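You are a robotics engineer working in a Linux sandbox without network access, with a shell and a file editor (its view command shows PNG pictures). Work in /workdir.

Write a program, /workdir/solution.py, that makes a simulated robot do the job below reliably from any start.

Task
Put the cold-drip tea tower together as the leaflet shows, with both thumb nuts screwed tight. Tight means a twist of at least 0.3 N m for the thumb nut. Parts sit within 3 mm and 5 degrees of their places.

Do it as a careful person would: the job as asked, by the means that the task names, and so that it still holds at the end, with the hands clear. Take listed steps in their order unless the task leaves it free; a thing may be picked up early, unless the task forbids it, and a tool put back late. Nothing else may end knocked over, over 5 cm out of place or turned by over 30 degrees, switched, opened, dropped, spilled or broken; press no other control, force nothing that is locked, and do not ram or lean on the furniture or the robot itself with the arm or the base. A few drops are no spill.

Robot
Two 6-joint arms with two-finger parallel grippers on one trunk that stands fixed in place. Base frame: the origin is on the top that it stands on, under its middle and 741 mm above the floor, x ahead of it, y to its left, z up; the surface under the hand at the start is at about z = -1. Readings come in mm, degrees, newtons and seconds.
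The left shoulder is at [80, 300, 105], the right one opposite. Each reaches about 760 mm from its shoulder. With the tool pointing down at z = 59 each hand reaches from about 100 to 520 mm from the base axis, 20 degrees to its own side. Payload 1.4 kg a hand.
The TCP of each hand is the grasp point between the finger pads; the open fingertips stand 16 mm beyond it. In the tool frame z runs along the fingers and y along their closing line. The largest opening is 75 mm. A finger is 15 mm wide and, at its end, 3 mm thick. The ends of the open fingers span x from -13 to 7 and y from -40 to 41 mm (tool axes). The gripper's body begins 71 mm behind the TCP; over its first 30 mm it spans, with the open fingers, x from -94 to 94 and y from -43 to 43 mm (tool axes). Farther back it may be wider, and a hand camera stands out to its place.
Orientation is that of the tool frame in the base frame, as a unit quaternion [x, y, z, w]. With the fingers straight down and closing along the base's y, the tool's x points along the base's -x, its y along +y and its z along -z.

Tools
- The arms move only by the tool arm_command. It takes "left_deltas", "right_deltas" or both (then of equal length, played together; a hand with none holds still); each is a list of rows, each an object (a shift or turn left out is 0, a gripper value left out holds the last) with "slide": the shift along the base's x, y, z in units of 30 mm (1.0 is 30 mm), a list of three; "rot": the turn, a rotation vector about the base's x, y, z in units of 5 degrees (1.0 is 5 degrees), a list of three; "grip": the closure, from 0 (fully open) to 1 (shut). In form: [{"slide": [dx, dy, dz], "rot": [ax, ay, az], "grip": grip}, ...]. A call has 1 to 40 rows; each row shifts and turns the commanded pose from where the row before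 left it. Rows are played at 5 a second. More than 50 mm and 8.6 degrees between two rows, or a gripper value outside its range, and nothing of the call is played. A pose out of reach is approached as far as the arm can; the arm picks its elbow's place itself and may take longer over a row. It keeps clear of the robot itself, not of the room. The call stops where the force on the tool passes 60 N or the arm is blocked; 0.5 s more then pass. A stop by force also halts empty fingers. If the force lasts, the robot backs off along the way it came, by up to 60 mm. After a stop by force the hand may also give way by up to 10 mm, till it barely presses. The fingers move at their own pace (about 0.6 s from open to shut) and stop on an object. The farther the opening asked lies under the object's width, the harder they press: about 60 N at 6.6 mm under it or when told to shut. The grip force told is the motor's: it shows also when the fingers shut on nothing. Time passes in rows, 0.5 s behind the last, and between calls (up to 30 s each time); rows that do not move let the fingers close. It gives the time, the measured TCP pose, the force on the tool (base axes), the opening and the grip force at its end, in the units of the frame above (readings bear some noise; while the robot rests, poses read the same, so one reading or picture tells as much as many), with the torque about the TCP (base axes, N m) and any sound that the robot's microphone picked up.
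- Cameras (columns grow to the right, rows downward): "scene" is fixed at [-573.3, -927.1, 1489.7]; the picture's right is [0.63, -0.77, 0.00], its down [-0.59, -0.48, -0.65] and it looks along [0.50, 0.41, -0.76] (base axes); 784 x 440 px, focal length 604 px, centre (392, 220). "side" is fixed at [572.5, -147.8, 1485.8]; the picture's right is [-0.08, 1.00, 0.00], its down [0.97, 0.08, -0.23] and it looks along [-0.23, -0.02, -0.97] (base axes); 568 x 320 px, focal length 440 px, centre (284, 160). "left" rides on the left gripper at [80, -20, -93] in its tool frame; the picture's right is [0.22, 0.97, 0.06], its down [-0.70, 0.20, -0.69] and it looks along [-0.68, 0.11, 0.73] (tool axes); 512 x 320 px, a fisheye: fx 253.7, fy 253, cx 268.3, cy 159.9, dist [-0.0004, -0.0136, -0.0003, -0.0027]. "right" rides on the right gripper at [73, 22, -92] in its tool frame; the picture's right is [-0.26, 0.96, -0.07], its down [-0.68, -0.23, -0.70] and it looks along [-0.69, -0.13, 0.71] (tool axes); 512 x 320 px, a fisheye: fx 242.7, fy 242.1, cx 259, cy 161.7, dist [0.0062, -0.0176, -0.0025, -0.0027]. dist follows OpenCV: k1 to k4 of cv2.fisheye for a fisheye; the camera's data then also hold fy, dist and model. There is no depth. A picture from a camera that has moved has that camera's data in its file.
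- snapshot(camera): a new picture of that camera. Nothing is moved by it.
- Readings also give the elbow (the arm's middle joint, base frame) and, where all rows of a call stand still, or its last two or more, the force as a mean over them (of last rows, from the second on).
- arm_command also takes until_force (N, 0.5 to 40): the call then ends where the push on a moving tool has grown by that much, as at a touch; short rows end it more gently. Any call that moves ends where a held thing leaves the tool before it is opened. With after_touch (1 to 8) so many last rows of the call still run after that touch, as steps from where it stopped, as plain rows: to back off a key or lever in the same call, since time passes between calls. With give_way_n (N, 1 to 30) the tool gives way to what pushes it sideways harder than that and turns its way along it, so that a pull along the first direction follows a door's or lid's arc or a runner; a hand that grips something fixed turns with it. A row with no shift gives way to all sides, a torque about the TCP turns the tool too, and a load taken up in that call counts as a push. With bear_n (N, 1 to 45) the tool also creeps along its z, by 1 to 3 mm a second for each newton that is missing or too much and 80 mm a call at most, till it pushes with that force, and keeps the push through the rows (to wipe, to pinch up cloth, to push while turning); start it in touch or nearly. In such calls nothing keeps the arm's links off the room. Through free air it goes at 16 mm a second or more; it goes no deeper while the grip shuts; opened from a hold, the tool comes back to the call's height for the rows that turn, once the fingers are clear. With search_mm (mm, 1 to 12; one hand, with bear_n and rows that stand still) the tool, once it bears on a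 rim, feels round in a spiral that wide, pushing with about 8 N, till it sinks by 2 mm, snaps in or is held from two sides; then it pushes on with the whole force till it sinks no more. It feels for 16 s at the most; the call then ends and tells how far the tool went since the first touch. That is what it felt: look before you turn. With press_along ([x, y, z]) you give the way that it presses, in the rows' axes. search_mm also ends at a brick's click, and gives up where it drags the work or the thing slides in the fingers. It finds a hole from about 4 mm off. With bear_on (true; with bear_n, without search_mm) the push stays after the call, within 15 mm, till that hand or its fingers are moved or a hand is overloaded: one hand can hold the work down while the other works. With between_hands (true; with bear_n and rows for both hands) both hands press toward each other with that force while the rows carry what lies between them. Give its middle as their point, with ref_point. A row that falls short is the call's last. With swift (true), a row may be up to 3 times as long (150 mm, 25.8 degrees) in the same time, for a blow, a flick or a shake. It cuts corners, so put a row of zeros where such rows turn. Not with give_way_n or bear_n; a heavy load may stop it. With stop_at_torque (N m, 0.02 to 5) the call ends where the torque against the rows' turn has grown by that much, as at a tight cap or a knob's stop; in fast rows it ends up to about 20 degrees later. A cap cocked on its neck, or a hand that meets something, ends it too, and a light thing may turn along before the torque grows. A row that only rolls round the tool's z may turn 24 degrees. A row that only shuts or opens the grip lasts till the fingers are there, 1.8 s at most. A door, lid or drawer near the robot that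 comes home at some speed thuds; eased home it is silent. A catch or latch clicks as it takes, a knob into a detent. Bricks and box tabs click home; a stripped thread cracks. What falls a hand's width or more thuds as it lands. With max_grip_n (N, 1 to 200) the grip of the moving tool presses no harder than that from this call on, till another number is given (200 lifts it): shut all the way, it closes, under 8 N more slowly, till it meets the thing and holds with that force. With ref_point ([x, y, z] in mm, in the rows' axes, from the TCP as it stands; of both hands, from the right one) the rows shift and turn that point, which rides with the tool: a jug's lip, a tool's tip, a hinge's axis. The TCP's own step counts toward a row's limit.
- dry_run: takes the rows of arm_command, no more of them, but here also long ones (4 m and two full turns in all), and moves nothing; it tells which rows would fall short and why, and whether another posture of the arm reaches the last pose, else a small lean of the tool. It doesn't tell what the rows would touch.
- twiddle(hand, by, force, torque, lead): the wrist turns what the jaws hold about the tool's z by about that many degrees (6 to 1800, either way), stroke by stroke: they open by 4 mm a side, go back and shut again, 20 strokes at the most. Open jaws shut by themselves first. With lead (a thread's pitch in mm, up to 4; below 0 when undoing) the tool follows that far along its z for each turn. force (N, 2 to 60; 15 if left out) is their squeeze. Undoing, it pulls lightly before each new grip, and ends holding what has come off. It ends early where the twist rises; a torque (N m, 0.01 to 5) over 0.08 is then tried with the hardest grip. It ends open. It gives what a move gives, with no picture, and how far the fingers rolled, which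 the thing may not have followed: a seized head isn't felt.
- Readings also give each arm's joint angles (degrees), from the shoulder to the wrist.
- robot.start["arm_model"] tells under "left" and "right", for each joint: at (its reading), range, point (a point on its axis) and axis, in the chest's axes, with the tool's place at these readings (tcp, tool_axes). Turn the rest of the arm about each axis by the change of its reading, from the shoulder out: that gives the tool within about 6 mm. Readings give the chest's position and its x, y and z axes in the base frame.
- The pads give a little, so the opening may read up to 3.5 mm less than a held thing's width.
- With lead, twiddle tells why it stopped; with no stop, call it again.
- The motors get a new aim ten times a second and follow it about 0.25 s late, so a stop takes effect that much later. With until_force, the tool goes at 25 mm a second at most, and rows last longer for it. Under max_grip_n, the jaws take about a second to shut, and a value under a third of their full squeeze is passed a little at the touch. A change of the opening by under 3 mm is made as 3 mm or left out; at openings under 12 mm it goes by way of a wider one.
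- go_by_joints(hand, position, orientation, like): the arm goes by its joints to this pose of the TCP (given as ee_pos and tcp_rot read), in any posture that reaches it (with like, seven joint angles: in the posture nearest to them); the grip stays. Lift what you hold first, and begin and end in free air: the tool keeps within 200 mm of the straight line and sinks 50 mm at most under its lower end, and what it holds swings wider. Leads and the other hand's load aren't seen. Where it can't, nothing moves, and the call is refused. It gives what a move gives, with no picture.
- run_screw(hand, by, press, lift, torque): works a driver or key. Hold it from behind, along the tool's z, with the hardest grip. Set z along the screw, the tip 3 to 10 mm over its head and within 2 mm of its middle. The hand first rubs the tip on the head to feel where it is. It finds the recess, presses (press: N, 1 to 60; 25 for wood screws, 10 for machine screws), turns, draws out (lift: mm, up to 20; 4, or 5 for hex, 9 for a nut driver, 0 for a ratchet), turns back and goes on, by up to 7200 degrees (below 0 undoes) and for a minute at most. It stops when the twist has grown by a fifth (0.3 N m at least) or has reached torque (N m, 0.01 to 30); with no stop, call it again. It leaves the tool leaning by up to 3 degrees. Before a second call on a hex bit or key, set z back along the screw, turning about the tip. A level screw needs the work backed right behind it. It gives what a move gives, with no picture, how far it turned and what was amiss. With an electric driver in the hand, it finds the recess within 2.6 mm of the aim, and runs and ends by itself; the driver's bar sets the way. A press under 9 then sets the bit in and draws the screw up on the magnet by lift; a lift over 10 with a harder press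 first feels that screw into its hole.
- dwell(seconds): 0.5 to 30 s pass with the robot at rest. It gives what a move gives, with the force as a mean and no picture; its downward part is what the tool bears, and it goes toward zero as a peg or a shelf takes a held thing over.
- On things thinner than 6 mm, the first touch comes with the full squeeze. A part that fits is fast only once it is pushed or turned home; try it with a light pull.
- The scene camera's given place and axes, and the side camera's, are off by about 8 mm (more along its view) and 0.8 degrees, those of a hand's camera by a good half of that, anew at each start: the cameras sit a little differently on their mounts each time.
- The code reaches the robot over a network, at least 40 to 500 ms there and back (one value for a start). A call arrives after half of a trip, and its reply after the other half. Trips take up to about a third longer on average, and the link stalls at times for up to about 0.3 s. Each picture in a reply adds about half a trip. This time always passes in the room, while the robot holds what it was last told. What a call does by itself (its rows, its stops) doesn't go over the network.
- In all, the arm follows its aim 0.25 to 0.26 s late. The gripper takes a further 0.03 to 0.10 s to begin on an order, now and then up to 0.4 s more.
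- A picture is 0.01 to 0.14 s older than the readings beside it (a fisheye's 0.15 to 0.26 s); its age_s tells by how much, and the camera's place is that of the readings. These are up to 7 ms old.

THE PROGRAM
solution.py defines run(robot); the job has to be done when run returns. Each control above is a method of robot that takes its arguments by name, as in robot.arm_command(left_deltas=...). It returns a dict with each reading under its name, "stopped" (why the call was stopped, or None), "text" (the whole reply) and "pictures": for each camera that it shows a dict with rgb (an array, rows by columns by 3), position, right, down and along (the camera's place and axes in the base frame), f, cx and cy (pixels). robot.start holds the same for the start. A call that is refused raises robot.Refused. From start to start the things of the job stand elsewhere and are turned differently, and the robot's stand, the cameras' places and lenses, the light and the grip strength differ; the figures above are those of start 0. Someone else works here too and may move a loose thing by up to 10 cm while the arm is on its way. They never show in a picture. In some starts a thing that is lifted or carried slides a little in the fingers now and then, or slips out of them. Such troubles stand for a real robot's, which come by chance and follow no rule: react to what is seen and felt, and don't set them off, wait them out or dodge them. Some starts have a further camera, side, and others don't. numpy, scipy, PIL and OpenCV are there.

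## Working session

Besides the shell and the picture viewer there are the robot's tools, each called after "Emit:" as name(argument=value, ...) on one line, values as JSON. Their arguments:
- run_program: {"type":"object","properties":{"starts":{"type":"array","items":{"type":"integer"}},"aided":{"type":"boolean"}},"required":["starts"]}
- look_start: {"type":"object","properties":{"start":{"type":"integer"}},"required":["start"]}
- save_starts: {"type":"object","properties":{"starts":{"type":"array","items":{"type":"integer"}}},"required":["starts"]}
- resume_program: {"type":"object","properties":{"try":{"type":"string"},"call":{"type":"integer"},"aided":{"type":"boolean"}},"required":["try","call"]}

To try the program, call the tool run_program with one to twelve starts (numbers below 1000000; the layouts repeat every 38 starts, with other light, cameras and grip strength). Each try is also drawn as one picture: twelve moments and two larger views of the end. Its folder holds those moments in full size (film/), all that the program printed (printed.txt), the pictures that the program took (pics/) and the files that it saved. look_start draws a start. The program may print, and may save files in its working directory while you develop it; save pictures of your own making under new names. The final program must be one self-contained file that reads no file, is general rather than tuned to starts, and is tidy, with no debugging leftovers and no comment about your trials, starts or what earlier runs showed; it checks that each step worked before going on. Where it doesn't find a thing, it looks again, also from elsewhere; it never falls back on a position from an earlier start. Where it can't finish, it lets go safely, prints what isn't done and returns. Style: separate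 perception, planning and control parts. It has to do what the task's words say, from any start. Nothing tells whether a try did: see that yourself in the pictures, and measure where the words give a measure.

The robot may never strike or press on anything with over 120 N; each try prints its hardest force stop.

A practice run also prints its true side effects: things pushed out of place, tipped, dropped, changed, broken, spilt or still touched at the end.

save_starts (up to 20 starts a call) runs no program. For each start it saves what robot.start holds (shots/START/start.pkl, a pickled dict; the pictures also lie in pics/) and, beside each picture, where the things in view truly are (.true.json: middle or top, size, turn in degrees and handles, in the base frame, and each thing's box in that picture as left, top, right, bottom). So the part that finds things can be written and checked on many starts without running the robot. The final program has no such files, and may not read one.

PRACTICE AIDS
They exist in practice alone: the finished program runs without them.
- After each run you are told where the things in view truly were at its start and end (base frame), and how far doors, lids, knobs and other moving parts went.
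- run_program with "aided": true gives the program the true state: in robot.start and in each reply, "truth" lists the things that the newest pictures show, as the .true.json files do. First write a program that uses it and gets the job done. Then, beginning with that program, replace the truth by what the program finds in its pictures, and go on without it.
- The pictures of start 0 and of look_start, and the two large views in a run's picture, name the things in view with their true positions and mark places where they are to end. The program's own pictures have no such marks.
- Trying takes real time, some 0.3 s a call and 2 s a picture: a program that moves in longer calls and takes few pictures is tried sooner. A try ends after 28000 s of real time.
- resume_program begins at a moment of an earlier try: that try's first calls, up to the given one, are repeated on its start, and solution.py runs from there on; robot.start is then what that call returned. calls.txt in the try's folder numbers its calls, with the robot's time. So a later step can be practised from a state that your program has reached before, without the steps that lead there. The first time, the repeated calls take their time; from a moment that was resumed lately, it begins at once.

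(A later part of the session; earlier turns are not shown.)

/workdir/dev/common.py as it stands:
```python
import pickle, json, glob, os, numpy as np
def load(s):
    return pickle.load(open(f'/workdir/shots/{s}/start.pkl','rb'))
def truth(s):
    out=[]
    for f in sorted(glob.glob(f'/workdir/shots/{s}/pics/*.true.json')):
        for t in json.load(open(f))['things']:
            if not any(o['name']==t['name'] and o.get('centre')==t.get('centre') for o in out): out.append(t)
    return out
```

View /workdir/tmp/a.png

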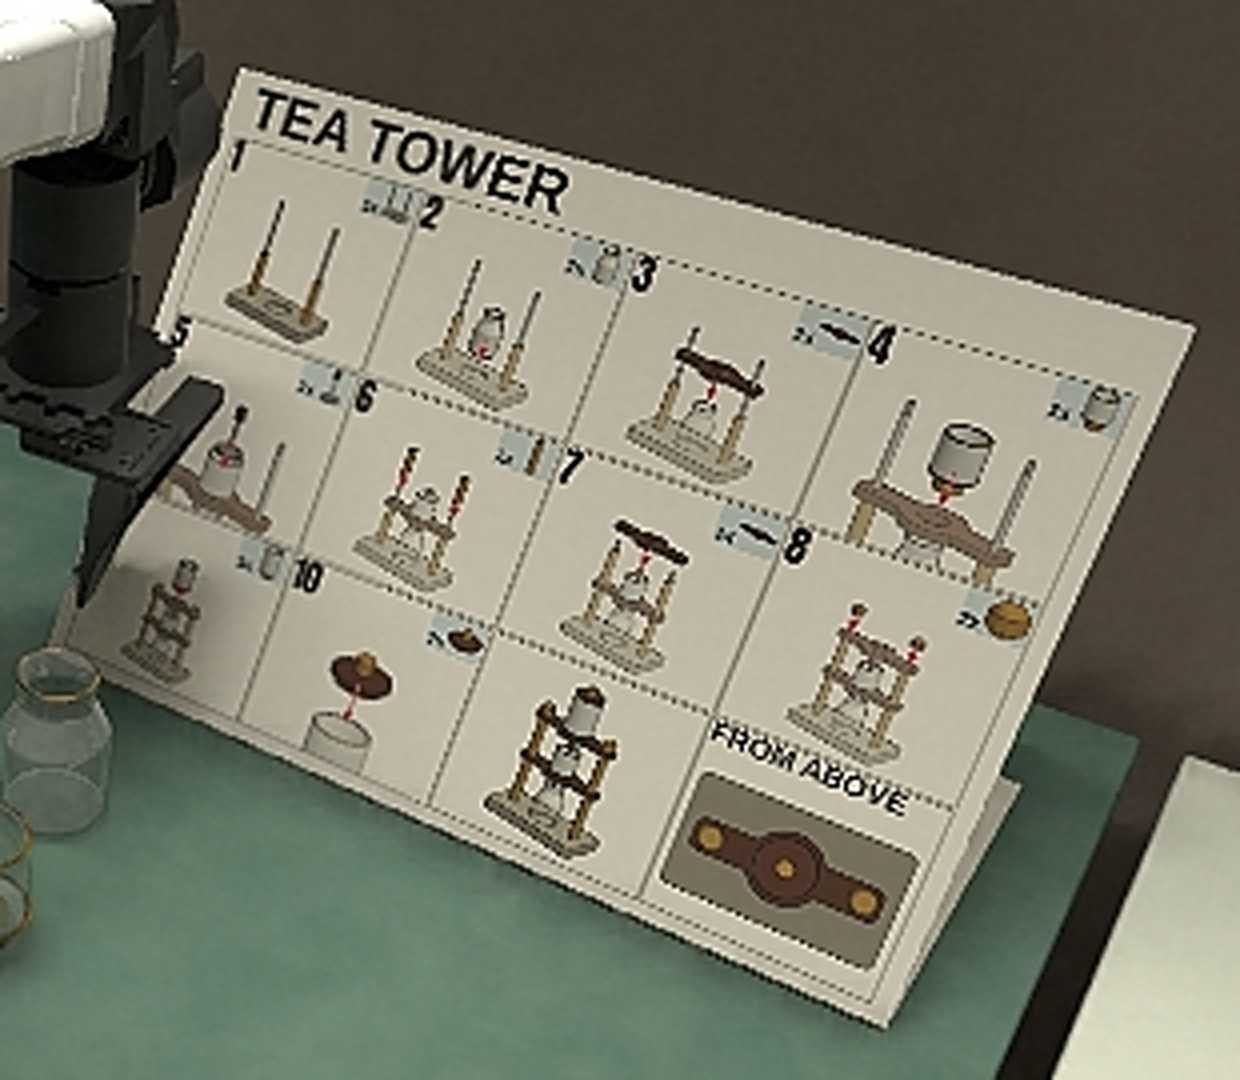

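View /workdir/tmp/b.png

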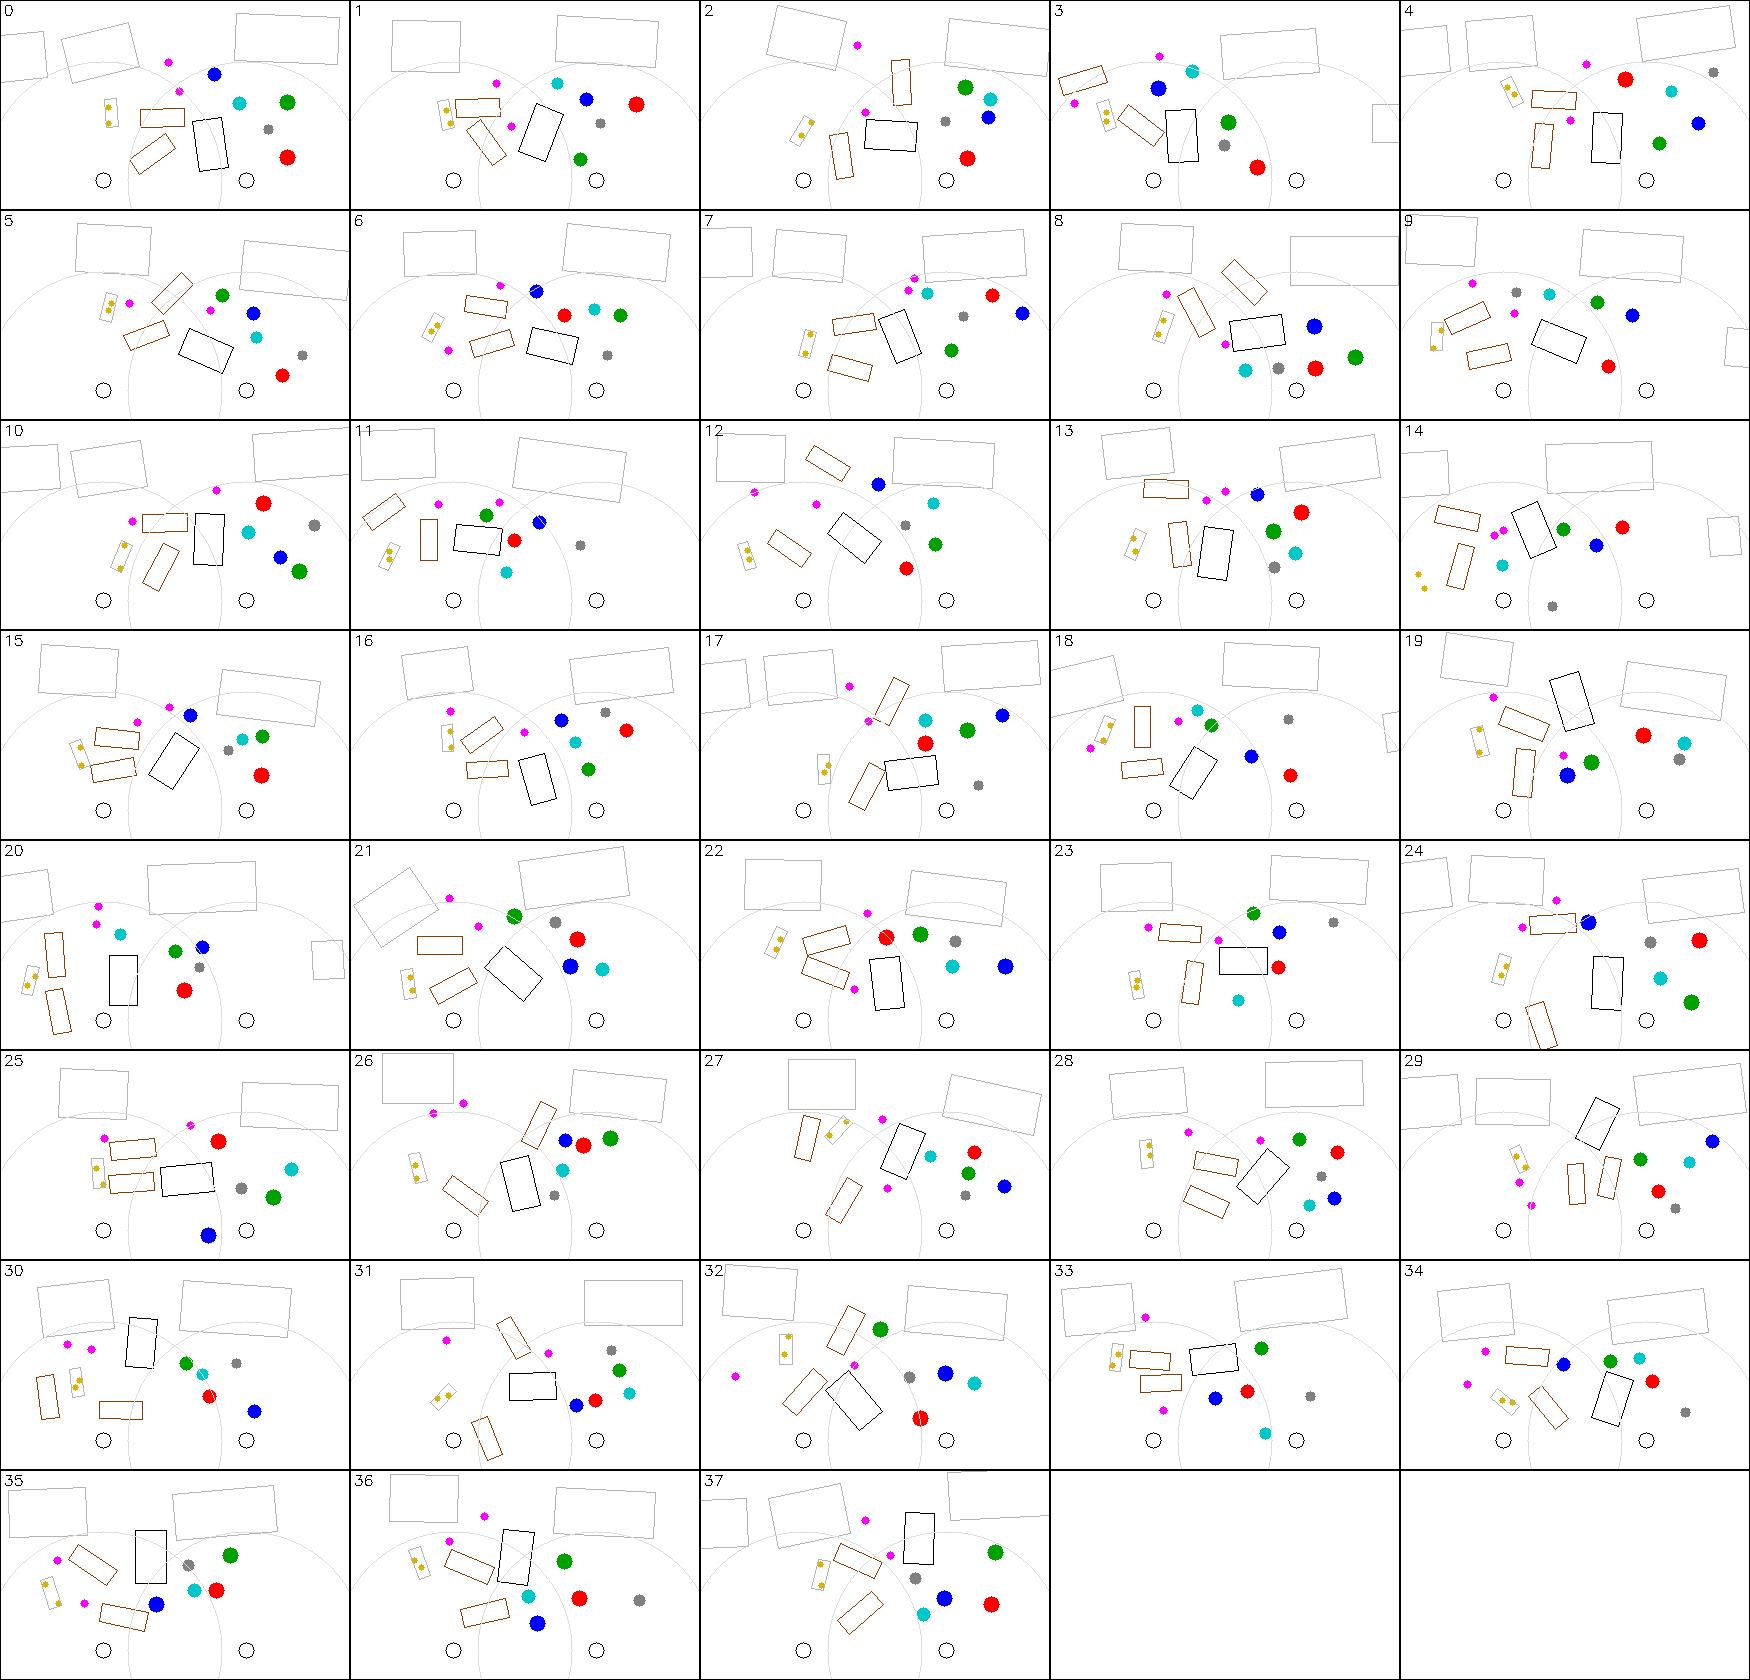

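```bash
cd /workdir; cat > dev/harness.py <<'EOF'
import pickle, time, os
class Rec:
    def __init__(s,robot):
        s.r=robot; s.log=[('start',{},robot.start)]; s.last=robot.start
        s.kin={h:Kin(robot.start,h) for h in('left','right')}
        s.cmd={h:s.pose(h) for h in('left','right')}
    def call(s,name,**k):
        o=getattr(s.r,name)(**k); s.log.append((name,k,o))
        if 'left_ee_pos' in o: s.last=o
        return o
    def pose(s,h): return np.array(s.last[h+'_ee_pos']),Rot.from_quat(s.last[h+'_tcp_rot']).as_matrix()
    def q(s,h): return np.radians(np.array(s.last[h+'_joint angles'])[J6])
    def rows(s,h,p,R,step=25,ang=6):
        p0,R0=s.cmd[h]; dp=np.array(p,float)-p0; w=np.degrees(logr(R@R0.T))
        n=max(1,int(np.ceil(max(np.linalg.norm(dp)/step,np.linalg.norm(w)/ang))))
        s.cmd[h]=(np.array(p,float),R)
        return [{'slide':list(dp/n/30),'rot':list(w/n/5)} for _ in range(n)]
    def move(s,h,p,R,step=25,**k):
        o=s.call('arm_command',**{h+'_deltas':s.rows(h,p,R,step)},**k)
        p1,R1=s.pose(h)
        print(h,'to',np.round(p,1),'err',np.round(p1-p,1),np.round(np.degrees(logr(R1@R.T)),2),'F',o[h+'_wrist_force'],o[h+'_moment'],o['stopped'],'t',o['time'],list(o.get('pictures',{})),'ik',round(s.kin[h].ik(np.array(p,float),R)[1],1))
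        return o
    def save(s): pickle.dump(s.log,open('log.pkl','wb'))
EOF
cat > dev/e1.py <<'EOF'
def run(robot):
    r=Rec(robot); t0=time.time()
    print(os.getcwd(), [a for a in dir(robot) if not a.startswith('_')])
    try:
        o=r.move('left',[350,200,150],toolR(-30,10)); print(o['text'], time.time()-t0); print([k for k in o])
        o=r.call('snapshot',camera='left'); print(o['text'],[k for k in o], time.time()-t0)
        for i in range(3):
            o=r.call('arm_command',left_deltas=[{'slide':[0,0,0]}]); print(o['left_ee_pos'],o['left_tcp_rot'],o['time'], time.time()-t0)
        for i in range(4):
            o=r.move('left',[350,200,151+i],toolR(-30,10))
        for i in range(4):
            o=r.move('left',[350,201+i,154],toolR(-30,10))
        r.move('left',[310,20,70],toolR(-70,10)); r.call('snapshot',camera='left')
        r.move('left',[425,-10,50],toolR(-45,25)); r.call('snapshot',camera='left')
        r.move('left',[330,0,150],toolR(-60,35)); r.call('snapshot',camera='left')
        r.move('left',[260,-90,250],toolR(-60,45)); r.call('snapshot',camera='left'); r.call('snapshot',camera='scene');r.call('snapshot',camera='side')
        r.move('right',[380,-440,150],toolR(-25,20)); r.call('snapshot',camera='right')
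        r.move('right',[280,-400,120],toolR(-25,15)); r.call('snapshot',camera='right')
        r.move('right',[180,-500,90],toolR(-60,15)); r.call('snapshot',camera='right')
        print(r.call('dry_run',right_deltas=[{'slide':[0,0,10]}]))
        print(time.time()-t0)
    finally: r.save()
EOF
cat dev/kin.py dev/harness.py dev/e1.py > solution.py
```

```text
(no output)
```

Emit:
run_program(starts=[0], aided=true)

```text
start 0: the program ran to its end; ended at 35 s after 30 calls; force stops 0; side effects: none; picture: runs/004_start0/film.png
truly, at the start (base frame, mm): marble tower base middle [214.0, -149.0, 120.0], turned -172.0 degrees; glass carafe middle [506.0, -166.0, 44.0], turned -103.0 degrees; walnut shelf middle [172.0, 94.0, 5.0], turned -54.0 degrees; walnut shelf middle [324.0, 52.0, 5.0], turned 91.0 degrees; short glass beaker middle [383.0, -272.0, 33.0], turned 17.0 degrees; tall glass beaker middle [388.0, -471.0, 47.0], turned 129.0 degrees; leaf press middle [274.0, -392.0, 33.0], turned -44.0 degrees; walnut lid middle [159.0, -473.0, 15.0], turned -26.0 degrees; brass sleeve middle [300.0, 281.0, 51.0], turned -92.0 degrees; brass sleeve middle [366.0, 278.0, 51.0], turned 131.0 degrees; thumb nut middle [556.0, 27.0, 11.0], turned 133.0 degrees; thumb nut middle [436.0, -20.0, 11.0], turned -104.0 degrees; peg board middle [344.0, 267.0, 13.0], turned -85.0 degrees; tea leaf carton middle [596.0, 313.0, 62.0], turned -76.0 degrees; leaflet middle [656.0, -470.0, 136.0], turned -92.0 degrees; ribbon carton middle [577.0, 693.0, 54.0], turned -85.0 degrees
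truly, at the end (base frame, mm): marble tower base middle [214.0, -149.0, 120.0], turned -172.0 degrees; glass carafe middle [506.0, -166.0, 44.0], turned -103.0 degrees; walnut shelf middle [172.0, 94.0, 5.0], turned -54.0 degrees; walnut shelf middle [324.0, 52.0, 5.0], turned 91.0 degrees; short glass beaker middle [383.0, -272.0, 33.0], turned 17.0 degrees; tall glass beaker middle [388.0, -471.0, 47.0], turned 129.0 degrees; leaf press middle [274.0, -392.0, 33.0], turned -44.0 degrees; walnut lid middle [159.0, -473.0, 15.0], turned -26.0 degrees; brass sleeve middle [300.0, 281.0, 51.0], turned -92.0 degrees; brass sleeve middle [366.0, 278.0, 51.0], turned 131.0 degrees; thumb nut middle [556.0, 27.0, 11.0], turned 133.0 degrees; thumb nut middle [436.0, -20.0, 11.0], turned -104.0 degrees
 25.1 [] ik 0.0
right to [ 380 -440  150] err [-1.8 -1.5 -0.7] [-0.2   0.46  0.08] F [4.7, -2.8, 2.9] [0.0, 0.03, 0.04] None t 28.9 [] ik 0.0
right to [ 280 -400  120] err [-0.1 -0.4 -1.1] [-0.09  0.29 -0.44] F [3.2, -1.5, 2.1] [0.01, 0.06, -0.01] None t 31.4 [] ik 0.0
right to [ 180 -500   90] err [-0.5  0.8  0.3] [-0.14  0.24  0.32] F [-0.8, 0.8, 1.4] [0.04, 0.01, 0.02] None t 34.0 [] ik 0.0
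{'stopped': None, 'text': 'right hand would fall short: row 1 (row 1: joint 4 at its end (1 is at the shoulder); short by 152.0 mm and 0.0 degrees; no clear posture reaches the last pose from here)', 'right hand would fall short': 'row 1 (row 1: joint 4 at its end (1 is at the shoulder); short by 152.0 mm and 0.0 degrees; no clear posture reaches the last pose from here)', 'truth': [{'name': 'marble tower base', 'centre': [214.0, -149.0, 120.0], 'size': [212.0, 121.0, 241.0], 'yaw': -172.0, 'tilt': 0, 'foot_top_z': [-1.0, 240.0]}, {'name': 'glass carafe', 'centre': [506.0, -166.0, 44.0], 'size': [58.0, 58.0, 89.0], 'yaw': -103.0, 'tilt': 0, 'foot_top_z': [-1.0, 89.0]}, {'name': 'walnut shelf', 'centre': [172.0, 94.0, 5.0], 'size': [186.0, 75.0, 12.0], 'yaw': -54.0, 'tilt': 0, 'foot_top_z': [-1.0, 11.0]}, {'name': 'walnut shelf', 'centre': [324.0, 52.0, 5.0], 'size': [186.0, 75.0, 12.0], 'yaw': 91.0, 'tilt': 0, 'foot_top_z': [-1.0, 11.0]}, {'name': 'short glass beaker', 'centre': [383.0, -272.0, 33.0], 'size': [51.0, 51.0, 67.0], 'yaw': 17.0, 'tilt': 0, 'foot_top_z': [-1.0, 66.0]}, {'name': 'tall glass beaker', 'centre': [388.0, -471.0, 47.0], 'size': [59.0, 59.0, 95.0], 'yaw': 129.0, 'tilt': 0, 'foot_top_z': [-1.0, 94.0]}, {'name': 'leaf press', 'centre': [274.0, -392.0, 33.0], 'size': [41.0, 41.0, 67.0], 'yaw': -44.0, 'tilt': 0, 'foot_top_z': [-1.0, 66.0]}, {'name': 'walnut lid', 'centre': [159.0, -473.0, 15.0], 'size': [60.0, 60.0, 31.0], 'yaw': -26.0, 'tilt': 0, 'foot_top_z': [-1.0, 31.0]}, {'name': 'brass sleeve', 'centre': [300.0, 281.0, 51.0], 'size': [18.0, 18.0, 83.0], 'yaw': -92.0, 'tilt': 0, 'foot_top_z': [9.0, 92.0]}, {'name': 'brass sleeve', 'centre': [366.0, 278.0, 51.0], 'size': [18.0, 18.0, 83.0], 'yaw': 131.0, 'tilt': 0, 'foot_top_z': [9.0, 92.0]}, {'name':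 'thumb nut', 'centre': [556.0, 27.0, 11.0], 'size': [28.0, 28.0, 23.0], 'yaw': 133.0, 'tilt': 0, 'foot_top_z': [-1.0, 23.0]}, {'name': 'thumb nut', 'centre': [436.0, -20.0, 11.0], 'size': [28.0, 28.0, 23.0], 'yaw': -104.0, 'tilt': 0, 'foot_top_z': [-1.0, 23.0]}], 'pictures': {}}
24.986933708190918
```

```bash
cd /workdir; ls runs/004_start0 runs/004_start0/pics; cut -c1-420 runs/004_start0/printed.txt | grep -v "^right_\|^chest"; cat > dev/mont.py <<'EOF'
import sys,cv2,numpy as np
def mont(ims,cols,scale=1,out='/workdir/tmp/a.png',labels=None):
    h,w=ims[0].shape[:2]; W,H=int(w*scale),int(h*scale)
    t=[cv2.resize(im,(W,H),interpolation=cv2.INTER_CUBIC) for im in ims]
    if labels:
        for im,l in zip(t,labels): cv2.putText(im,str(l),(4,16),0,0.5,(0,255,255),1)
    while len(t)%cols: t.append(np.zeros_like(t[0]))
    cv2.imwrite(out,np.vstack([np.hstack(t[i:i+cols]) for i in range(0,len(t),cols)]))
if __name__=='__main__':
    mont([cv2.imread(f) for f in sys.argv[3:]],int(sys.argv[1]),float(sys.argv[2]),labels=[f.split('/')[-1] for f in sys.argv[3:]])
EOF
python3 dev/mont.py 2 1.8 $(ls runs/004_start0/pics/*_left.png runs/004_start0/pics/*_right.png | grep -v 000_ | tail -8)
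```

```text
runs/004_start0:
calls.txt
film
film.png
log.pkl
pics
printed.txt
solution.py

runs/004_start0/pics:
000_left.json
000_left.png
000_right.json
000_right.png
000_scene.json
000_scene.png
000_side.json
000_side.png
002_left.json
002_left.png
018_left.json
018_left.png
020_left.json
020_left.png
023_left.json
023_left.png
025_left.json
025_left.png
026_scene.json
026_scene.png
027_side.json
027_side.png
029_right.json
029_right.png
032_right.json
032_right.png
034_right.json
034_right.png
/workdir/runs/004_start0 ['Refused', 'start']
left to [350 200 150] err [-0.2  1.1  0. ] [0.26 0.31 0.12] F [4.0, -0.6, 1.3] [0.08, -0.01, 0.01] None t 1.9 [] ik 0.0
time: 1.9
left_ee_pos: [349.8, 201.1, 150.0]
left_tcp_rot: [0.257, 0.963, -0.021, 0.081]
left_wrist_force: [4.0, -0.6, 1.3]
left_moment: [0.08, -0.01, 0.01]
left_finger_gap: 75.0
left_gripper_force: 0.0
left_joint angles: [19.4, 8.4, 0.0, 88.9, 73.1, 88.3, -10.3]
left_elbow: [115.1, 280.0, 366.2]
left joints allow a turn about the tool's z of: [110.0, -130.0]
['stopped', 'text', 'time', 'left_ee_pos', 'left_tcp_rot', 'left_wrist_force', 'left_moment', 'left_finger_gap', 'left_gripper_force', 'left_joint angles', 'left_elbow', 'right_ee_pos', 'right_tcp_rot', 'right_wrist_force', 'right_moment', 'right_finger_gap', 'right_gripper_force', 'right_joint angles', 'right_elbow', "left joints allow a turn about the tool's z of", 'chest position', 'chest axes', 'truth', 'pictures
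taken ['stopped', 'text', 'taken', 'truth', 'pictures'] 1.8439946174621582
[349.8, 201.1, 150.0] [0.257, 0.963, -0.021, 0.081] 3.6 2.421727418899536
[349.8, 201.1, 150.0] [0.257, 0.963, -0.021, 0.081] 4.7 2.915727138519287
[349.8, 201.1, 150.0] [0.257, 0.963, -0.021, 0.081] 5.7 3.410008430480957
left to [350 200 151] err [-0.1  1.  -1. ] [0.26 0.31 0.12] F [-0.4, 0.3, -2.9] [0.04, 0.0, 0.02] None t 6.8 [] ik 0.0
left to [350 200 152] err [ 0.9  0.6 -1.1] [0.2  0.09 0.13] F [-1.7, 0.6, -3.1] [0.02, -0.04, 0.02] None t 7.9 [] ik 0.0
left to [350 200 153] err [ 0.8  0.2 -1.1] [ 0.18 -0.03 -0.01] F [-0.1, 0.3, -2.3] [0.01, -0.03, -0.01] None t 9.0 [] ik 0.0
left to [350 200 154] err [ 1.5  0.2 -0.5] [ 0.14 -0.13  0.13] F [-2.1, 0.4, -2.2] [0.01, -0.02, 0.04] None t 10.1 [] ik 0.0
left to [350 201 154] err [1.6 0.2 0. ] [ 0.14 -0.13  0.13] F [-2.6, 0.3, -1.7] [0.0, -0.05, 0.03] None t 11.2 [] ik 0.0
left to [350 202 154] err [ 1.3 -0.7 -0.2] [ 0.14 -0.13  0.13] F [2.5, -0.8, 1.0] [0.01, -0.03, 0.02] None t 12.2 [] ik 0.0
left to [350 203 154] err [ 1.2 -0.2 -0.1] [0.31 0.06 0.14] F [3.2, -2.4, 1.0] [0.03, 0.01, 0.03] None t 13.3 [] ik 0.0
left to [350 204 154] err [ 0.9 -0.6  0.2] [ 0.17 -0.02  0.13] F [5.4, -2.2, 1.6] [0.02, 0.03, 0.02] None t 14.4 [] ik 0.0
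left to [310  20  70] err [-0.3  1.5  0.7] [ 0.52 -0.01  0.37] F [-4.3, 4.9, -2.0] [0.0, 0.0, 0.0] None t 17.1 [] ik 0.0
left to [425 -10  50] err [-1.4  0.5  1.6] [ 0.04  0.44 -0.58] F [-6.0, 5.4, -1.7] [0.0, 0.02, -0.05] None t 19.5 [] ik 0.0
left to [330   0 150] err [ 3.  -1.1  0.4] [-0.12 -0.46  0.57] F [4.3, -3.2, 1.5] [-0.02, -0.05, 0.07] None t 22.2 [] ik 0.0
left to [260 -90 250] err [0.8 0.1 1.9] [-0.35 -0.05 -0.13] F [-2.9, 5.2, -5.2] [-0.07, -0.04, -0.08] None t 25.1 [] ik 0.0
right to [ 380 -440  150] err [-1.8 -1.5 -0.7] [-0.2   0.46  0.08] F [4.7, -2.8, 2.9] [0.0, 0.03, 0.04] None t 28.9 [] ik 0.0
right to [ 280 -400  120] err [-0.1 -0.4 -1.1] [-0.09  0.29 -0.44] F [3.2, -1.5, 2.1] [0.01, 0.06, -0.01] None t 31.4 [] ik 0.0
right to [ 180 -500   90] err [-0.5  0.8  0.3] [-0.14  0.24  0.32] F [-0.8, 0.8, 1.4] [0.04, 0.01, 0.02] None t 34.0 [] ik 0.0
{'stopped': None, 'text': 'right hand would fall short: row 1 (row 1: joint 4 at its end (1 is at the shoulder); short by 152.0 mm and 0.0 degrees; no clear posture reaches the last pose from here)', 'right hand would fall short': 'row 1 (row 1: joint 4 at its end (1 is at the shoulder); short by 152.0 mm and 0.0 degrees; no clear posture reaches the last pose from here)', 'truth': [{'name': 'marble tower base', 'cen
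24.986933708190918
```

View /workdir/tmp/a.png

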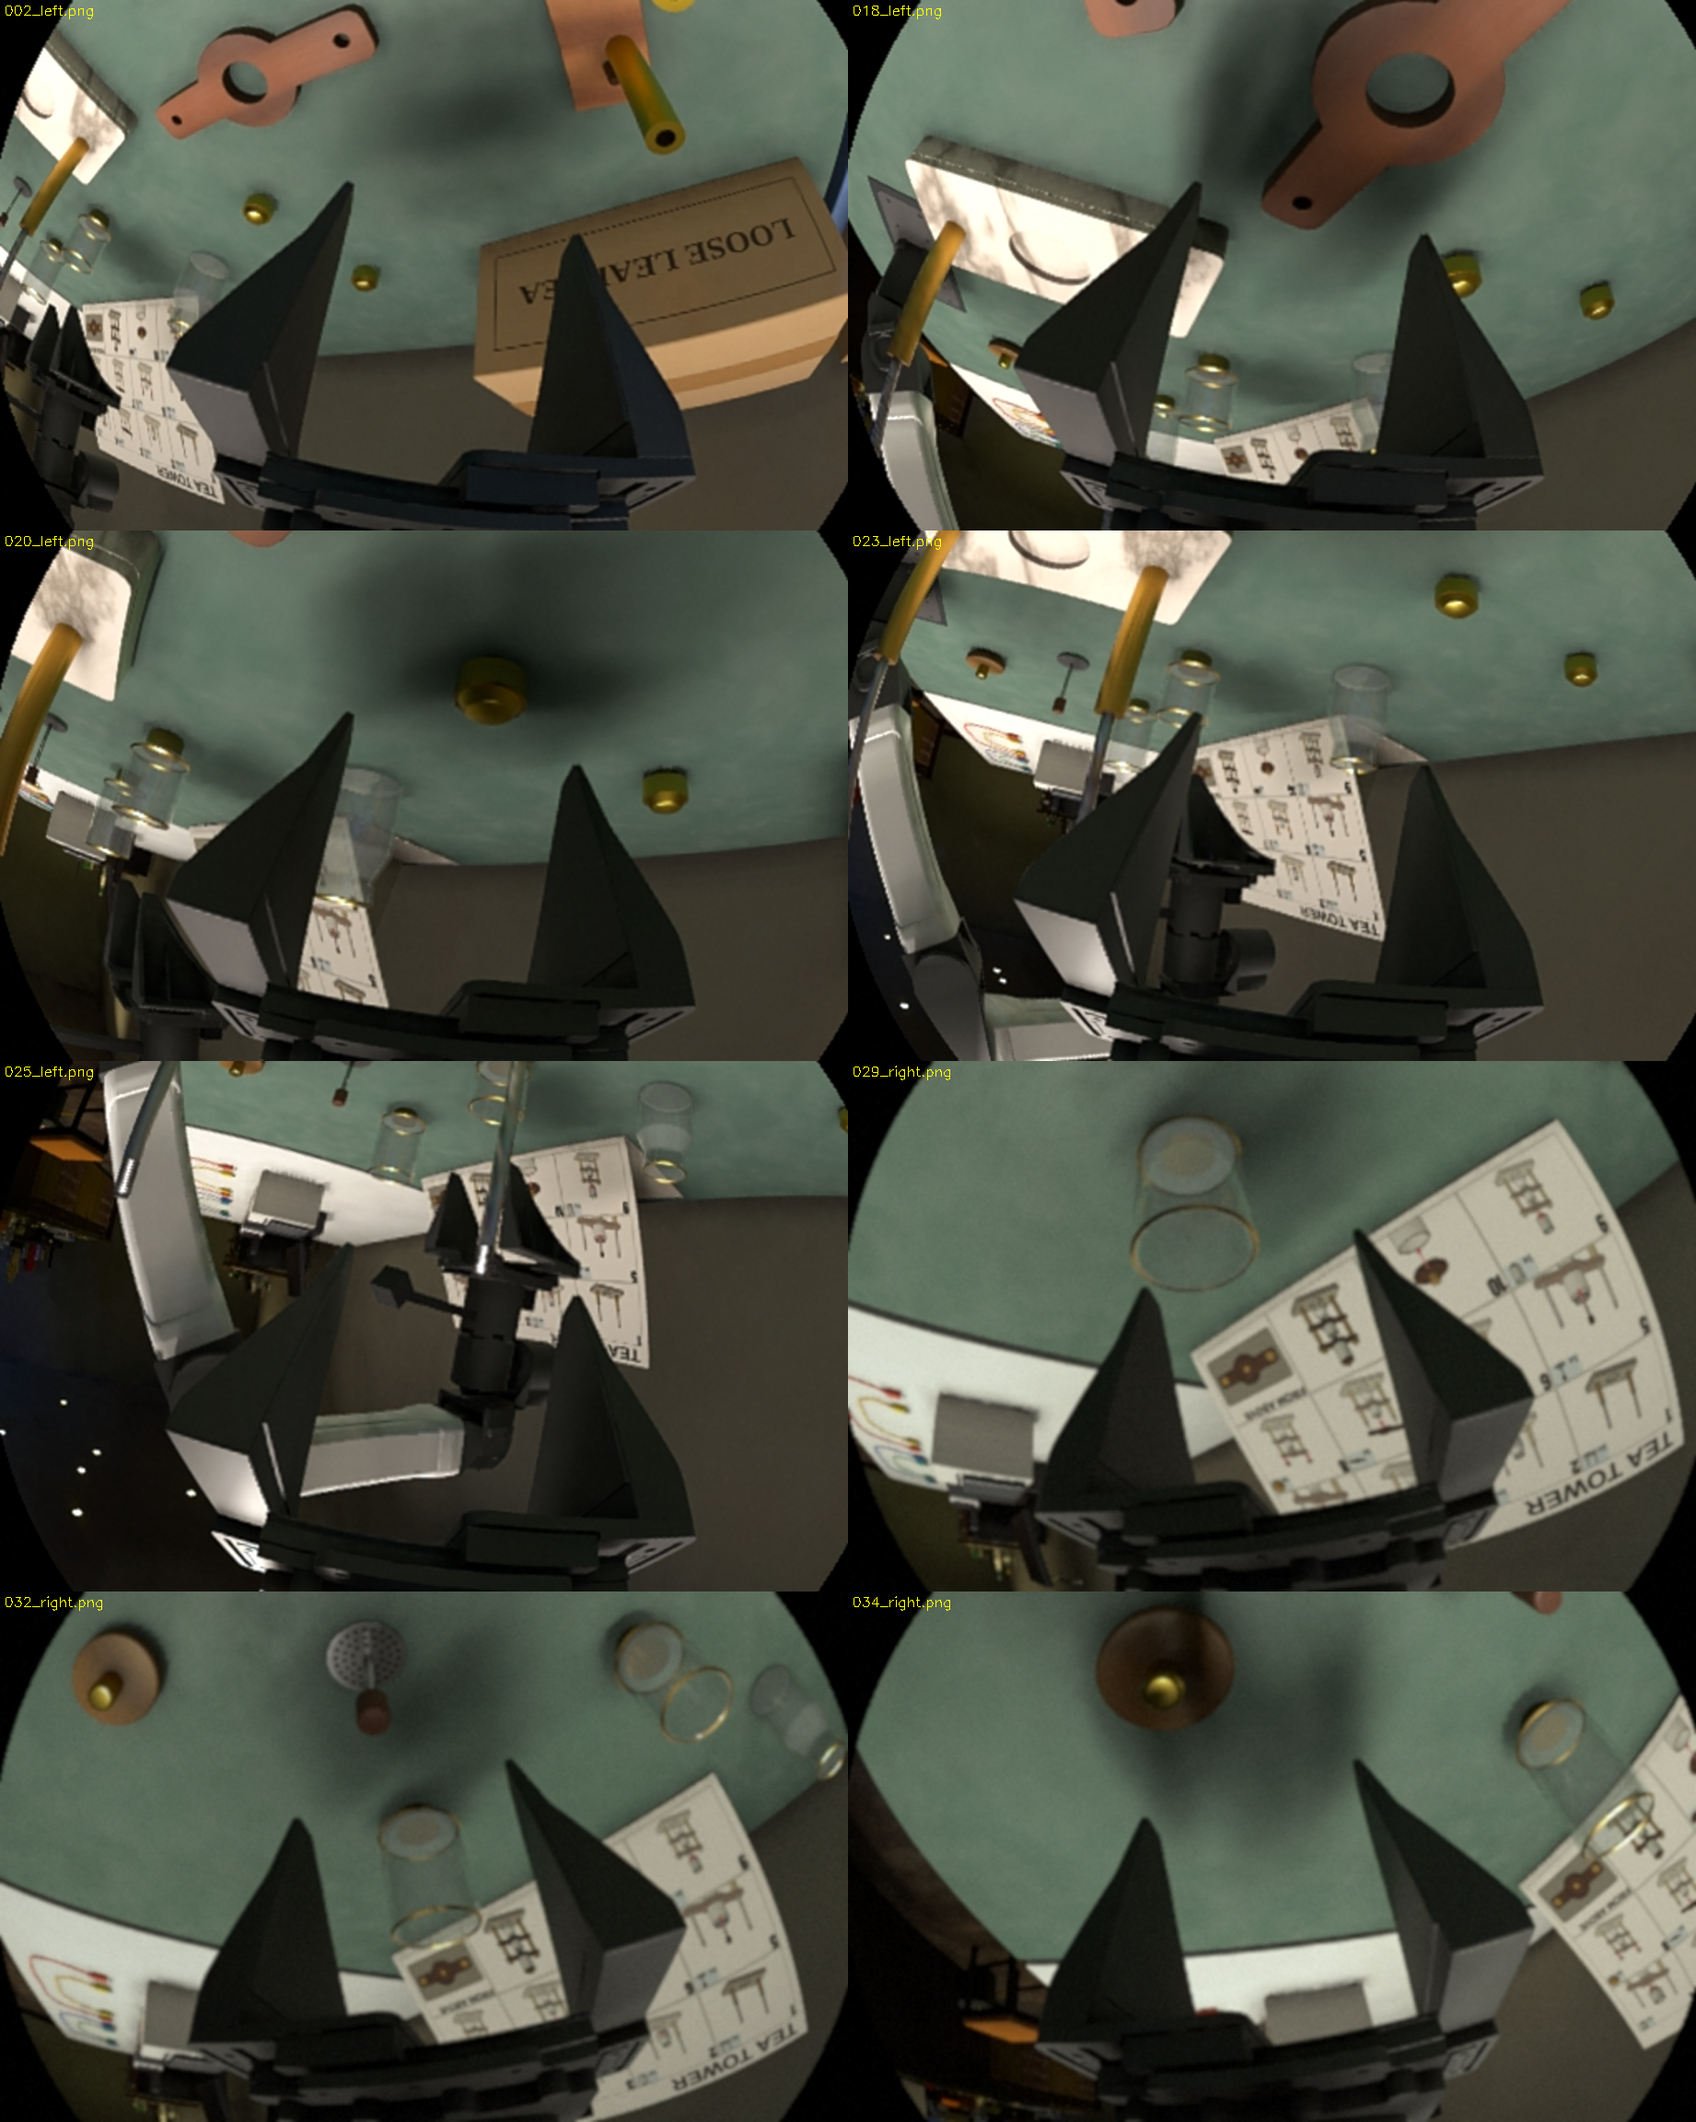

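```bash
cd /workdir/dev; cat > cam.py <<'EOF'
import numpy as np
def camT(p):
    R=np.array([p['right'],p['down'],p['along']],float).T
    u,_,v=np.linalg.svd(R); return np.array(p['position'],float),u@v
def projc(p,X):
    if p.get('model')=='fisheye':
        r=np.hypot(X[...,0],X[...,1])+1e-9; t=np.arctan2(r,X[...,2]); k=p['dist']; t2=np.minimum(t,1.5)**2
        d=t*(1+t2*(k[0]+t2*(k[1]+t2*(k[2]+t2*k[3]))))
        return np.stack([p['cx']+p['f']*d*X[...,0]/r,p['cy']+p['fy']*d*X[...,1]/r],-1)
    return np.stack([p['cx']+p['f']*X[...,0]/X[...,2],p['cy']+p['f']*X[...,1]/X[...,2]],-1)
def proj(p,X,T=None):
    c,R=T or camT(p); return projc(p,(np.asarray(X,float)-c)@R)
EOF
python3 -c "
from common import *; from kin import *; from cam import *
L=pickle.load(open('../runs/004_start0/log.pkl','rb'))
S=np.array([[i,j,k] for i in(-.5,.5) for j in(-.5,.5) for k in(-.5,.5)])
n=0
for name,k,o in L:
    if name=='snapshot' and k['camera'] in('left','right'):
        p=o['pictures'][k['camera']]; print(k,o['truth'][0], [x for x in p]); n+=1
        if n>1: break
d=load(0)
for c in('left','right','scene'):
  p=d['pictures'][c]
  for t in json.load(open(f'../shots/0/pics/000_{c}.true.json'))['things']:
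    X=t['centre']+(S*t['size'])@rotv([0,0,np.radians(t['yaw'])]).T; u=proj(p,X)
    print(c,t['name'],t['box'],np.round(np.r_[u.min(0),u.max(0)],1))
"; cat ../runs/004_start0/calls.txt | head -5; cat ../runs/004_start0/pics/002_left.json
```

```text
{'camera': 'left'} {'name': 'marble tower base', 'centre': [214.0, -149.0, 120.0], 'size': [212.0, 121.0, 241.0], 'yaw': -172.0, 'tilt': 0, 'foot_top_z': [-1.0, 240.0]} ['position', 'right', 'down', 'along', 'f', 'cx', 'cy', 'fy', 'dist', 'model', 'age_s', 'rgb']
{'camera': 'left'} {'name': 'marble tower base', 'centre': [214.0, -149.0, 120.0], 'size': [212.0, 121.0, 241.0], 'yaw': -172.0, 'tilt': 0, 'foot_top_z': [-1.0, 240.0]} ['position', 'right', 'down', 'along', 'f', 'cx', 'cy', 'fy', 'dist', 'model', 'age_s', 'rgb']
1 1.9 s arm_command
2 2.3 s snapshot
3 3.6 s arm_command
4 4.7 s arm_command
5 5.7 s arm_command
{"position": [259.5, 230.7, 228.2], "right": [0.3062, 0.947, -0.0968], "down": [0.5995, -0.1129, 0.7923], "along": [0.7394, -0.3007, -0.6023], "f": 253.7, "cx": 268.3, "cy": 159.9, "fy": 253.0, "dist": [-0.0004, -0.0136, -0.0003, -0.0027], "model": "fisheye", "age_s": 0.24}Traceback (most recent call last):
  File "<string>", line 15, in <module>
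    print(c,t['name'],t['box'],np.round(np.r_[u.min(0),u.max(0)],1))
                      ~^^^^^^^
KeyError: 'box'
```

```bash
cd /workdir/dev; python3 -c "
from common import *; from kin import *; from cam import *
S=np.array([[i,j,k] for i in(-.5,.5) for j in(-.5,.5) for k in(-.5,.5)])
for s in (0,1):
 d=load(s)
 for c in('left','right','scene')[:3-s]:
  p=d['pictures'][c]
  for t in json.load(open(f'../shots/{s}/pics/000_{c}.true.json'))['things']:
    X=t['centre']+(S*t['size'])@rotv([0,0,np.radians(t['yaw'])]).T; u=proj(p,X)
    if 'box' in t and max(t['size'])<110: print(c,t['name'],t['box'],np.round(np.r_[u.min(0),u.max(0)]-t['box'],1))
"
```

```text
left glass carafe [-9, 72, 20, 127] [-21.6   6.   -4.2  17.5]
left brass sleeve [278, -73, 321, -37] [ 0.2 -6.   4.4  2.3]
left brass sleeve [245, 11, 282, 72] [-3.1 -0.6  4.9  2.9]
left thumb nut [68, 123, 87, 144] [-7.5  0.4  0.1  9.6]
left thumb nut [24, 45, 49, 78] [ 0.1  3.7 -2.4  1.2]
right glass carafe [350, 88, 425, 173] [-4.5  3.6 13.2 13.9]
right short glass beaker [226, 17, 300, 93] [ -8.9 -22.7  20.6   6.3]
right tall glass beaker [47, 101, 123, 199] [-18.2 -29.8  -1.5  -9.3]
right leaf press [50, -24, 129, 44] [-11.  -17.6  -0.8 -23.8]
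right thumb nut [464, 98, 482, 121] [-3.9 10.   0.1 15.1]
right thumb nut [445, 25, 475, 59] [ 9.2 14.6  7.  11.5]
scene glass carafe [413, 192, 424, 216] [-5.2 -9.5 10.1  3.7]
scene short glass beaker [412, 230, 429, 253] [ 0.6 -2.7  5.8  4.8]
scene tall glass beaker [464, 255, 487, 286] [ 2.6 -0.6  5.2  3.9]
scene leaf press [423, 278, 437, 298] [ 2.2 -5.2  5.7  0.9]
scene walnut lid [418, 322, 439, 342] [-0.6 -5.7  8.2  5.3]
scene brass sleeve [271, 162, 280, 183] [ 1.  -0.9  3.2  1. ]
scene brass sleeve [286, 152, 294, 173] [ 2.  -0.4  2.7 -0. ]
scene thumb nut [378, 169, 386, 178] [ 2.4 -1.3  3.   0.6]
scene thumb nut [367, 196, 374, 204] [-0.5 -3.3  4.5  2.1]
left brass sleeve [295, -52, 362, -11] [  1.2 -10.5   5.   -6.8]
left brass sleeve [290, 21, 340, 82] [ 1.5 -6.4  5.2 -3.7]
left thumb nut [65, 77, 93, 108] [-3.8 -5.4  1.7 -2. ]
left thumb nut [20, -75, 65, -35] [ 10.9  -9.2  -2.1 -15.5]
right glass carafe [251, 27, 331, 124] [-11.5  -4.5  19.8  25.7]
right short glass beaker [367, 81, 428, 147] [-2.5 -5.2  4.9 11.4]
right leaf press [172, -57, 228, -10] [-32.   -8.8   2.2  23.5]
right walnut lid [62, 56, 115, 115] [-5.2 12.2  4.6 14.5]
right thumb nut [489, 79, 505, 103] [5.5 1.4 7.3 0.1]
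```

```bash
cd /workdir/dev; python3 -c "
from common import *; from kin import *; from cam import *
np.set_printoptions(precision=2,suppress=True,linewidth=200)
for c in('left','right'):
  A=[]
  for s in range(38):
    d=load(s);p=d['pictures'][c];C,Rc=camT(p);R=Rot.from_quat(d[c+'_tcp_rot']).as_matrix()
    A.append(np.r_[R.T@(C-d[c+'_ee_pos']),R.T@Rc[:,2],R.T@Rc[:,0],p['f'],p['cx'],p['cy'],p['rgb'].shape[:2]])
  A=np.array(A);print(A[:8]);print(A.min(0));print(A.max(0))
for s in range(0,38,5):
    T={t['name']:t for t in truth(s)}
    k=T['marble tower base']['size'][2]/240
    print(s,round(k,3),[np.round(np.array(T[n]['size'])/k,1).tolist() for n in ['marble tower base','glass carafe','walnut shelf','short glass beaker','tall glass beaker','leaf press','walnut lid','brass sleeve','thumb nut','peg board','leaflet']])
for n in ['marble tower base','glass carafe','walnut shelf','short glass beaker','tall glass beaker','leaf press','walnut lid','brass sleeve','thumb nut','peg board','leaflet','tea leaf carton']:
    A=[]
    for s in range(38):
        T={t['name']:t for t in truth(s)}; k=(T['marble tower base']['size'][0]+T['marble tower base']['size'][1])/330
        if n in T: A.append(np.array(T[n]['size'])/k)
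    print(n,np.mean(A,0),np.std(A,0))
import cv2,mont
mont.mont([load(s)['pictures'][c]['rgb'][...,::-1].copy() for s in range(1,11) for c in('left','right')],4,0.9)
"
```

```text
[[ 78.57 -18.89 -93.02  -0.68   0.11   0.73   0.22   0.97   0.06 253.7  268.3  159.9  320.   512.  ]
 [ 79.07 -19.57 -91.36  -0.66   0.17   0.73   0.28   0.96   0.02 259.8  251.2  164.1  320.   512.  ]
 [ 75.01 -20.22 -91.87  -0.6    0.17   0.78   0.29   0.96   0.02 248.3  248.   156.5  320.   512.  ]
 [ 81.79 -20.97 -92.68  -0.58   0.19   0.79   0.25   0.97  -0.04 250.4  256.8  162.5  320.   512.  ]
 [ 82.49 -18.04 -96.02  -0.63   0.18   0.76   0.27   0.96  -0.01 261.1  255.6  162.6  320.   512.  ]
 [ 73.91 -12.5  -91.32  -0.59   0.13   0.8    0.19   0.98  -0.02 261.   254.2  155.6  320.   512.  ]
 [ 81.29 -14.46 -91.11  -0.66   0.13   0.74   0.19   0.98   0.   262.5  269.5  154.2  320.   512.  ]
 [ 77.52 -15.11 -93.45  -0.6    0.12   0.79   0.17   0.99  -0.02 251.2  255.1  158.8  320.   512.  ]]
[ 72.82 -21.97 -96.02  -0.71   0.07   0.69   0.11   0.95  -0.1  238.5  240.7  150.4  320.   512.  ]
[ 85.54 -10.39 -90.16  -0.58   0.2    0.8    0.3    0.99   0.1  274.8  269.5  169.6  320.   512.  ]
[[ 72.95  21.36 -91.17  -0.69  -0.14   0.71  -0.26   0.96  -0.07 242.7  259.   161.7  320.   512.  ]
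 [ 79.92  19.8  -95.42  -0.64  -0.08   0.76  -0.18   0.98  -0.05 249.2  257.5  151.7  320.   512.  ]
 [ 86.12  16.95 -95.2   -0.68  -0.1    0.72  -0.13   0.99   0.01 273.2  240.6  163.   320.   512.  ]
 [ 77.4   15.04 -92.78  -0.64  -0.17   0.75  -0.24   0.97   0.01 259.   240.6  152.1  320.   512.  ]
 [ 86.2   16.06 -95.04  -0.61  -0.08   0.79  -0.15   0.99  -0.01 248.2  261.9  156.4  320.   512.  ]
 [ 82.31  18.08 -95.49  -0.68  -0.1    0.73  -0.1    0.99   0.04 253.9  244.9  153.2  320.   512.  ]
 [ 81.68  22.25 -94.75  -0.59  -0.16   0.79  -0.2    0.98   0.04 241.   267.   156.5  320.   512.  ]
 [ 80.95  20.89 -95.7   -0.68  -0.1    0.72  -0.24   0.97  -0.09 242.5  252.8  169.6  320.   512.  ]]
[ 72.95  10.03 -96.59  -0.71  -0.21   0.7   -0.31   0.95  -0.1  229.4  240.6  150.4  320.   512.  ]
[ 86.34  22.85 -90.15  -0.58  -0.07   0.81  -0.08   1.     0.05 273.2  267.1  169.6  320.   512.  ]
0 1.004 [[211.1, 120.5, 240.0], [57.8, 57.8, 88.6], [185.2, 74.7, 12.0], [50.8, 50.8, 66.7], [58.8, 58.8, 94.6], [40.8, 40.8, 66.7], [59.8, 59.8, 30.9], [17.9, 17.9, 82.7], [27.9, 27.9, 22.9], [50.8, 120.5, 27.9], [430.2, 197.2, 271.9]]
5 0.954 [[211.7, 121.6, 240.0], [57.6, 57.6, 89.1], [185.5, 74.4, 12.6], [50.3, 50.3, 67.1], [58.7, 58.7, 95.4], [40.9, 40.9, 67.1], [59.7, 59.7, 31.4], [17.8, 17.8, 82.8], [28.3, 28.3, 23.1], [50.3, 121.6, 28.3], [475.8, 218.0, 300.8]]
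10 1.017 [[211.5, 121.0, 240.0], [57.0, 57.0, 88.5], [184.9, 74.8, 11.8], [50.2, 50.2, 66.9], [58.0, 58.0, 94.4], [41.3, 41.3, 66.9], [59.0, 59.0, 31.5], [17.7, 17.7, 82.6], [28.5, 28.5, 23.6], [50.2, 121.0, 28.5], [416.1, 190.8, 262.6]]
15 0.992 [[211.8, 121.0, 240.0], [57.5, 57.5, 88.7], [185.5, 74.6, 12.1], [50.4, 50.4, 66.6], [58.5, 58.5, 94.8], [41.3, 41.3, 66.6], [59.5, 59.5, 31.3], [18.2, 18.2, 82.7], [28.2, 28.2, 23.2], [50.4, 121.0, 28.2], [418.5, 191.6, 264.2]]
20 0.992 [[211.8, 121.0, 240.0], [57.5, 57.5, 88.7], [185.5, 74.6, 12.1], [50.4, 50.4, 66.6], [58.5, 58.5, 94.8], [41.3, 41.3, 66.6], [59.5, 59.5, 31.3], [18.2, 18.2, 82.7], [28.2, 28.2, 23.2], [50.4, 121.0, 28.2], [453.8, 208.7, 287.4]]
25 1.021 [[211.6, 120.5, 240.0], [57.8, 57.8, 89.1], [185.1, 74.4, 11.8], [50.0, 50.0, 66.6], [58.8, 58.8, 95.0], [41.1, 41.1, 66.6], [59.8, 59.8, 31.3], [18.6, 18.6, 82.3], [28.4, 28.4, 23.5], [50.0, 120.5, 28.4], [397.7, 182.2, 251.8]]
30 0.975 [[212.3, 121.0, 240.0], [57.4, 57.4, 89.2], [185.6, 74.9, 12.3], [50.3, 50.3, 66.7], [58.5, 58.5, 94.4], [41.0, 41.0, 66.7], [59.5, 59.5, 30.8], [18.5, 18.5, 83.1], [28.7, 28.7, 23.6], [50.3, 121.0, 28.7], [466.7, 214.4, 294.4]]
35 1.058 [[211.7, 120.9, 240.0], [57.6, 57.6, 88.8], [185.2, 74.6, 12.3], [50.1, 50.1, 66.1], [58.6, 58.6, 94.5], [40.6, 40.6, 66.1], [59.5, 59.5, 31.2], [18.0, 18.0, 82.2], [28.3, 28.3, 23.6], [50.1, 120.9, 28.3], [400.6, 184.3, 253.2]]
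marble tower base [209.94 120.06 237.9 ] [0.23 0.23 0.45]
glass carafe [56.89 56.89 88.2 ] [0.31 0.31 0.33]
walnut shelf [183.91  74.01  11.92] [0.34 0.25 0.28]
short glass beaker [49.93 49.93 66.02] [0.33 0.33 0.3 ]
tall glass beaker [57.89 57.89 94.05] [0.3  0.3  0.31]
leaf press [40.67 40.67 66.02] [0.27 0.27 0.3 ]
walnut lid [58.92 58.92 31.07] [0.29 0.29 0.26]
brass sleeve [18.02 18.02 82.  ] [0.29 0.29 0.33]
thumb nut [28.09 28.09 22.99] [0.24 0.24 0.33]
peg board [ 49.95 120.06  28.08] [0.32 0.23 0.24]
leaflet [424.65 194.77 268.29] [29.62 13.65 18.71]
tea leaf carton [301.01 201.69 130.65] [19.35 11.66  8.92]
```

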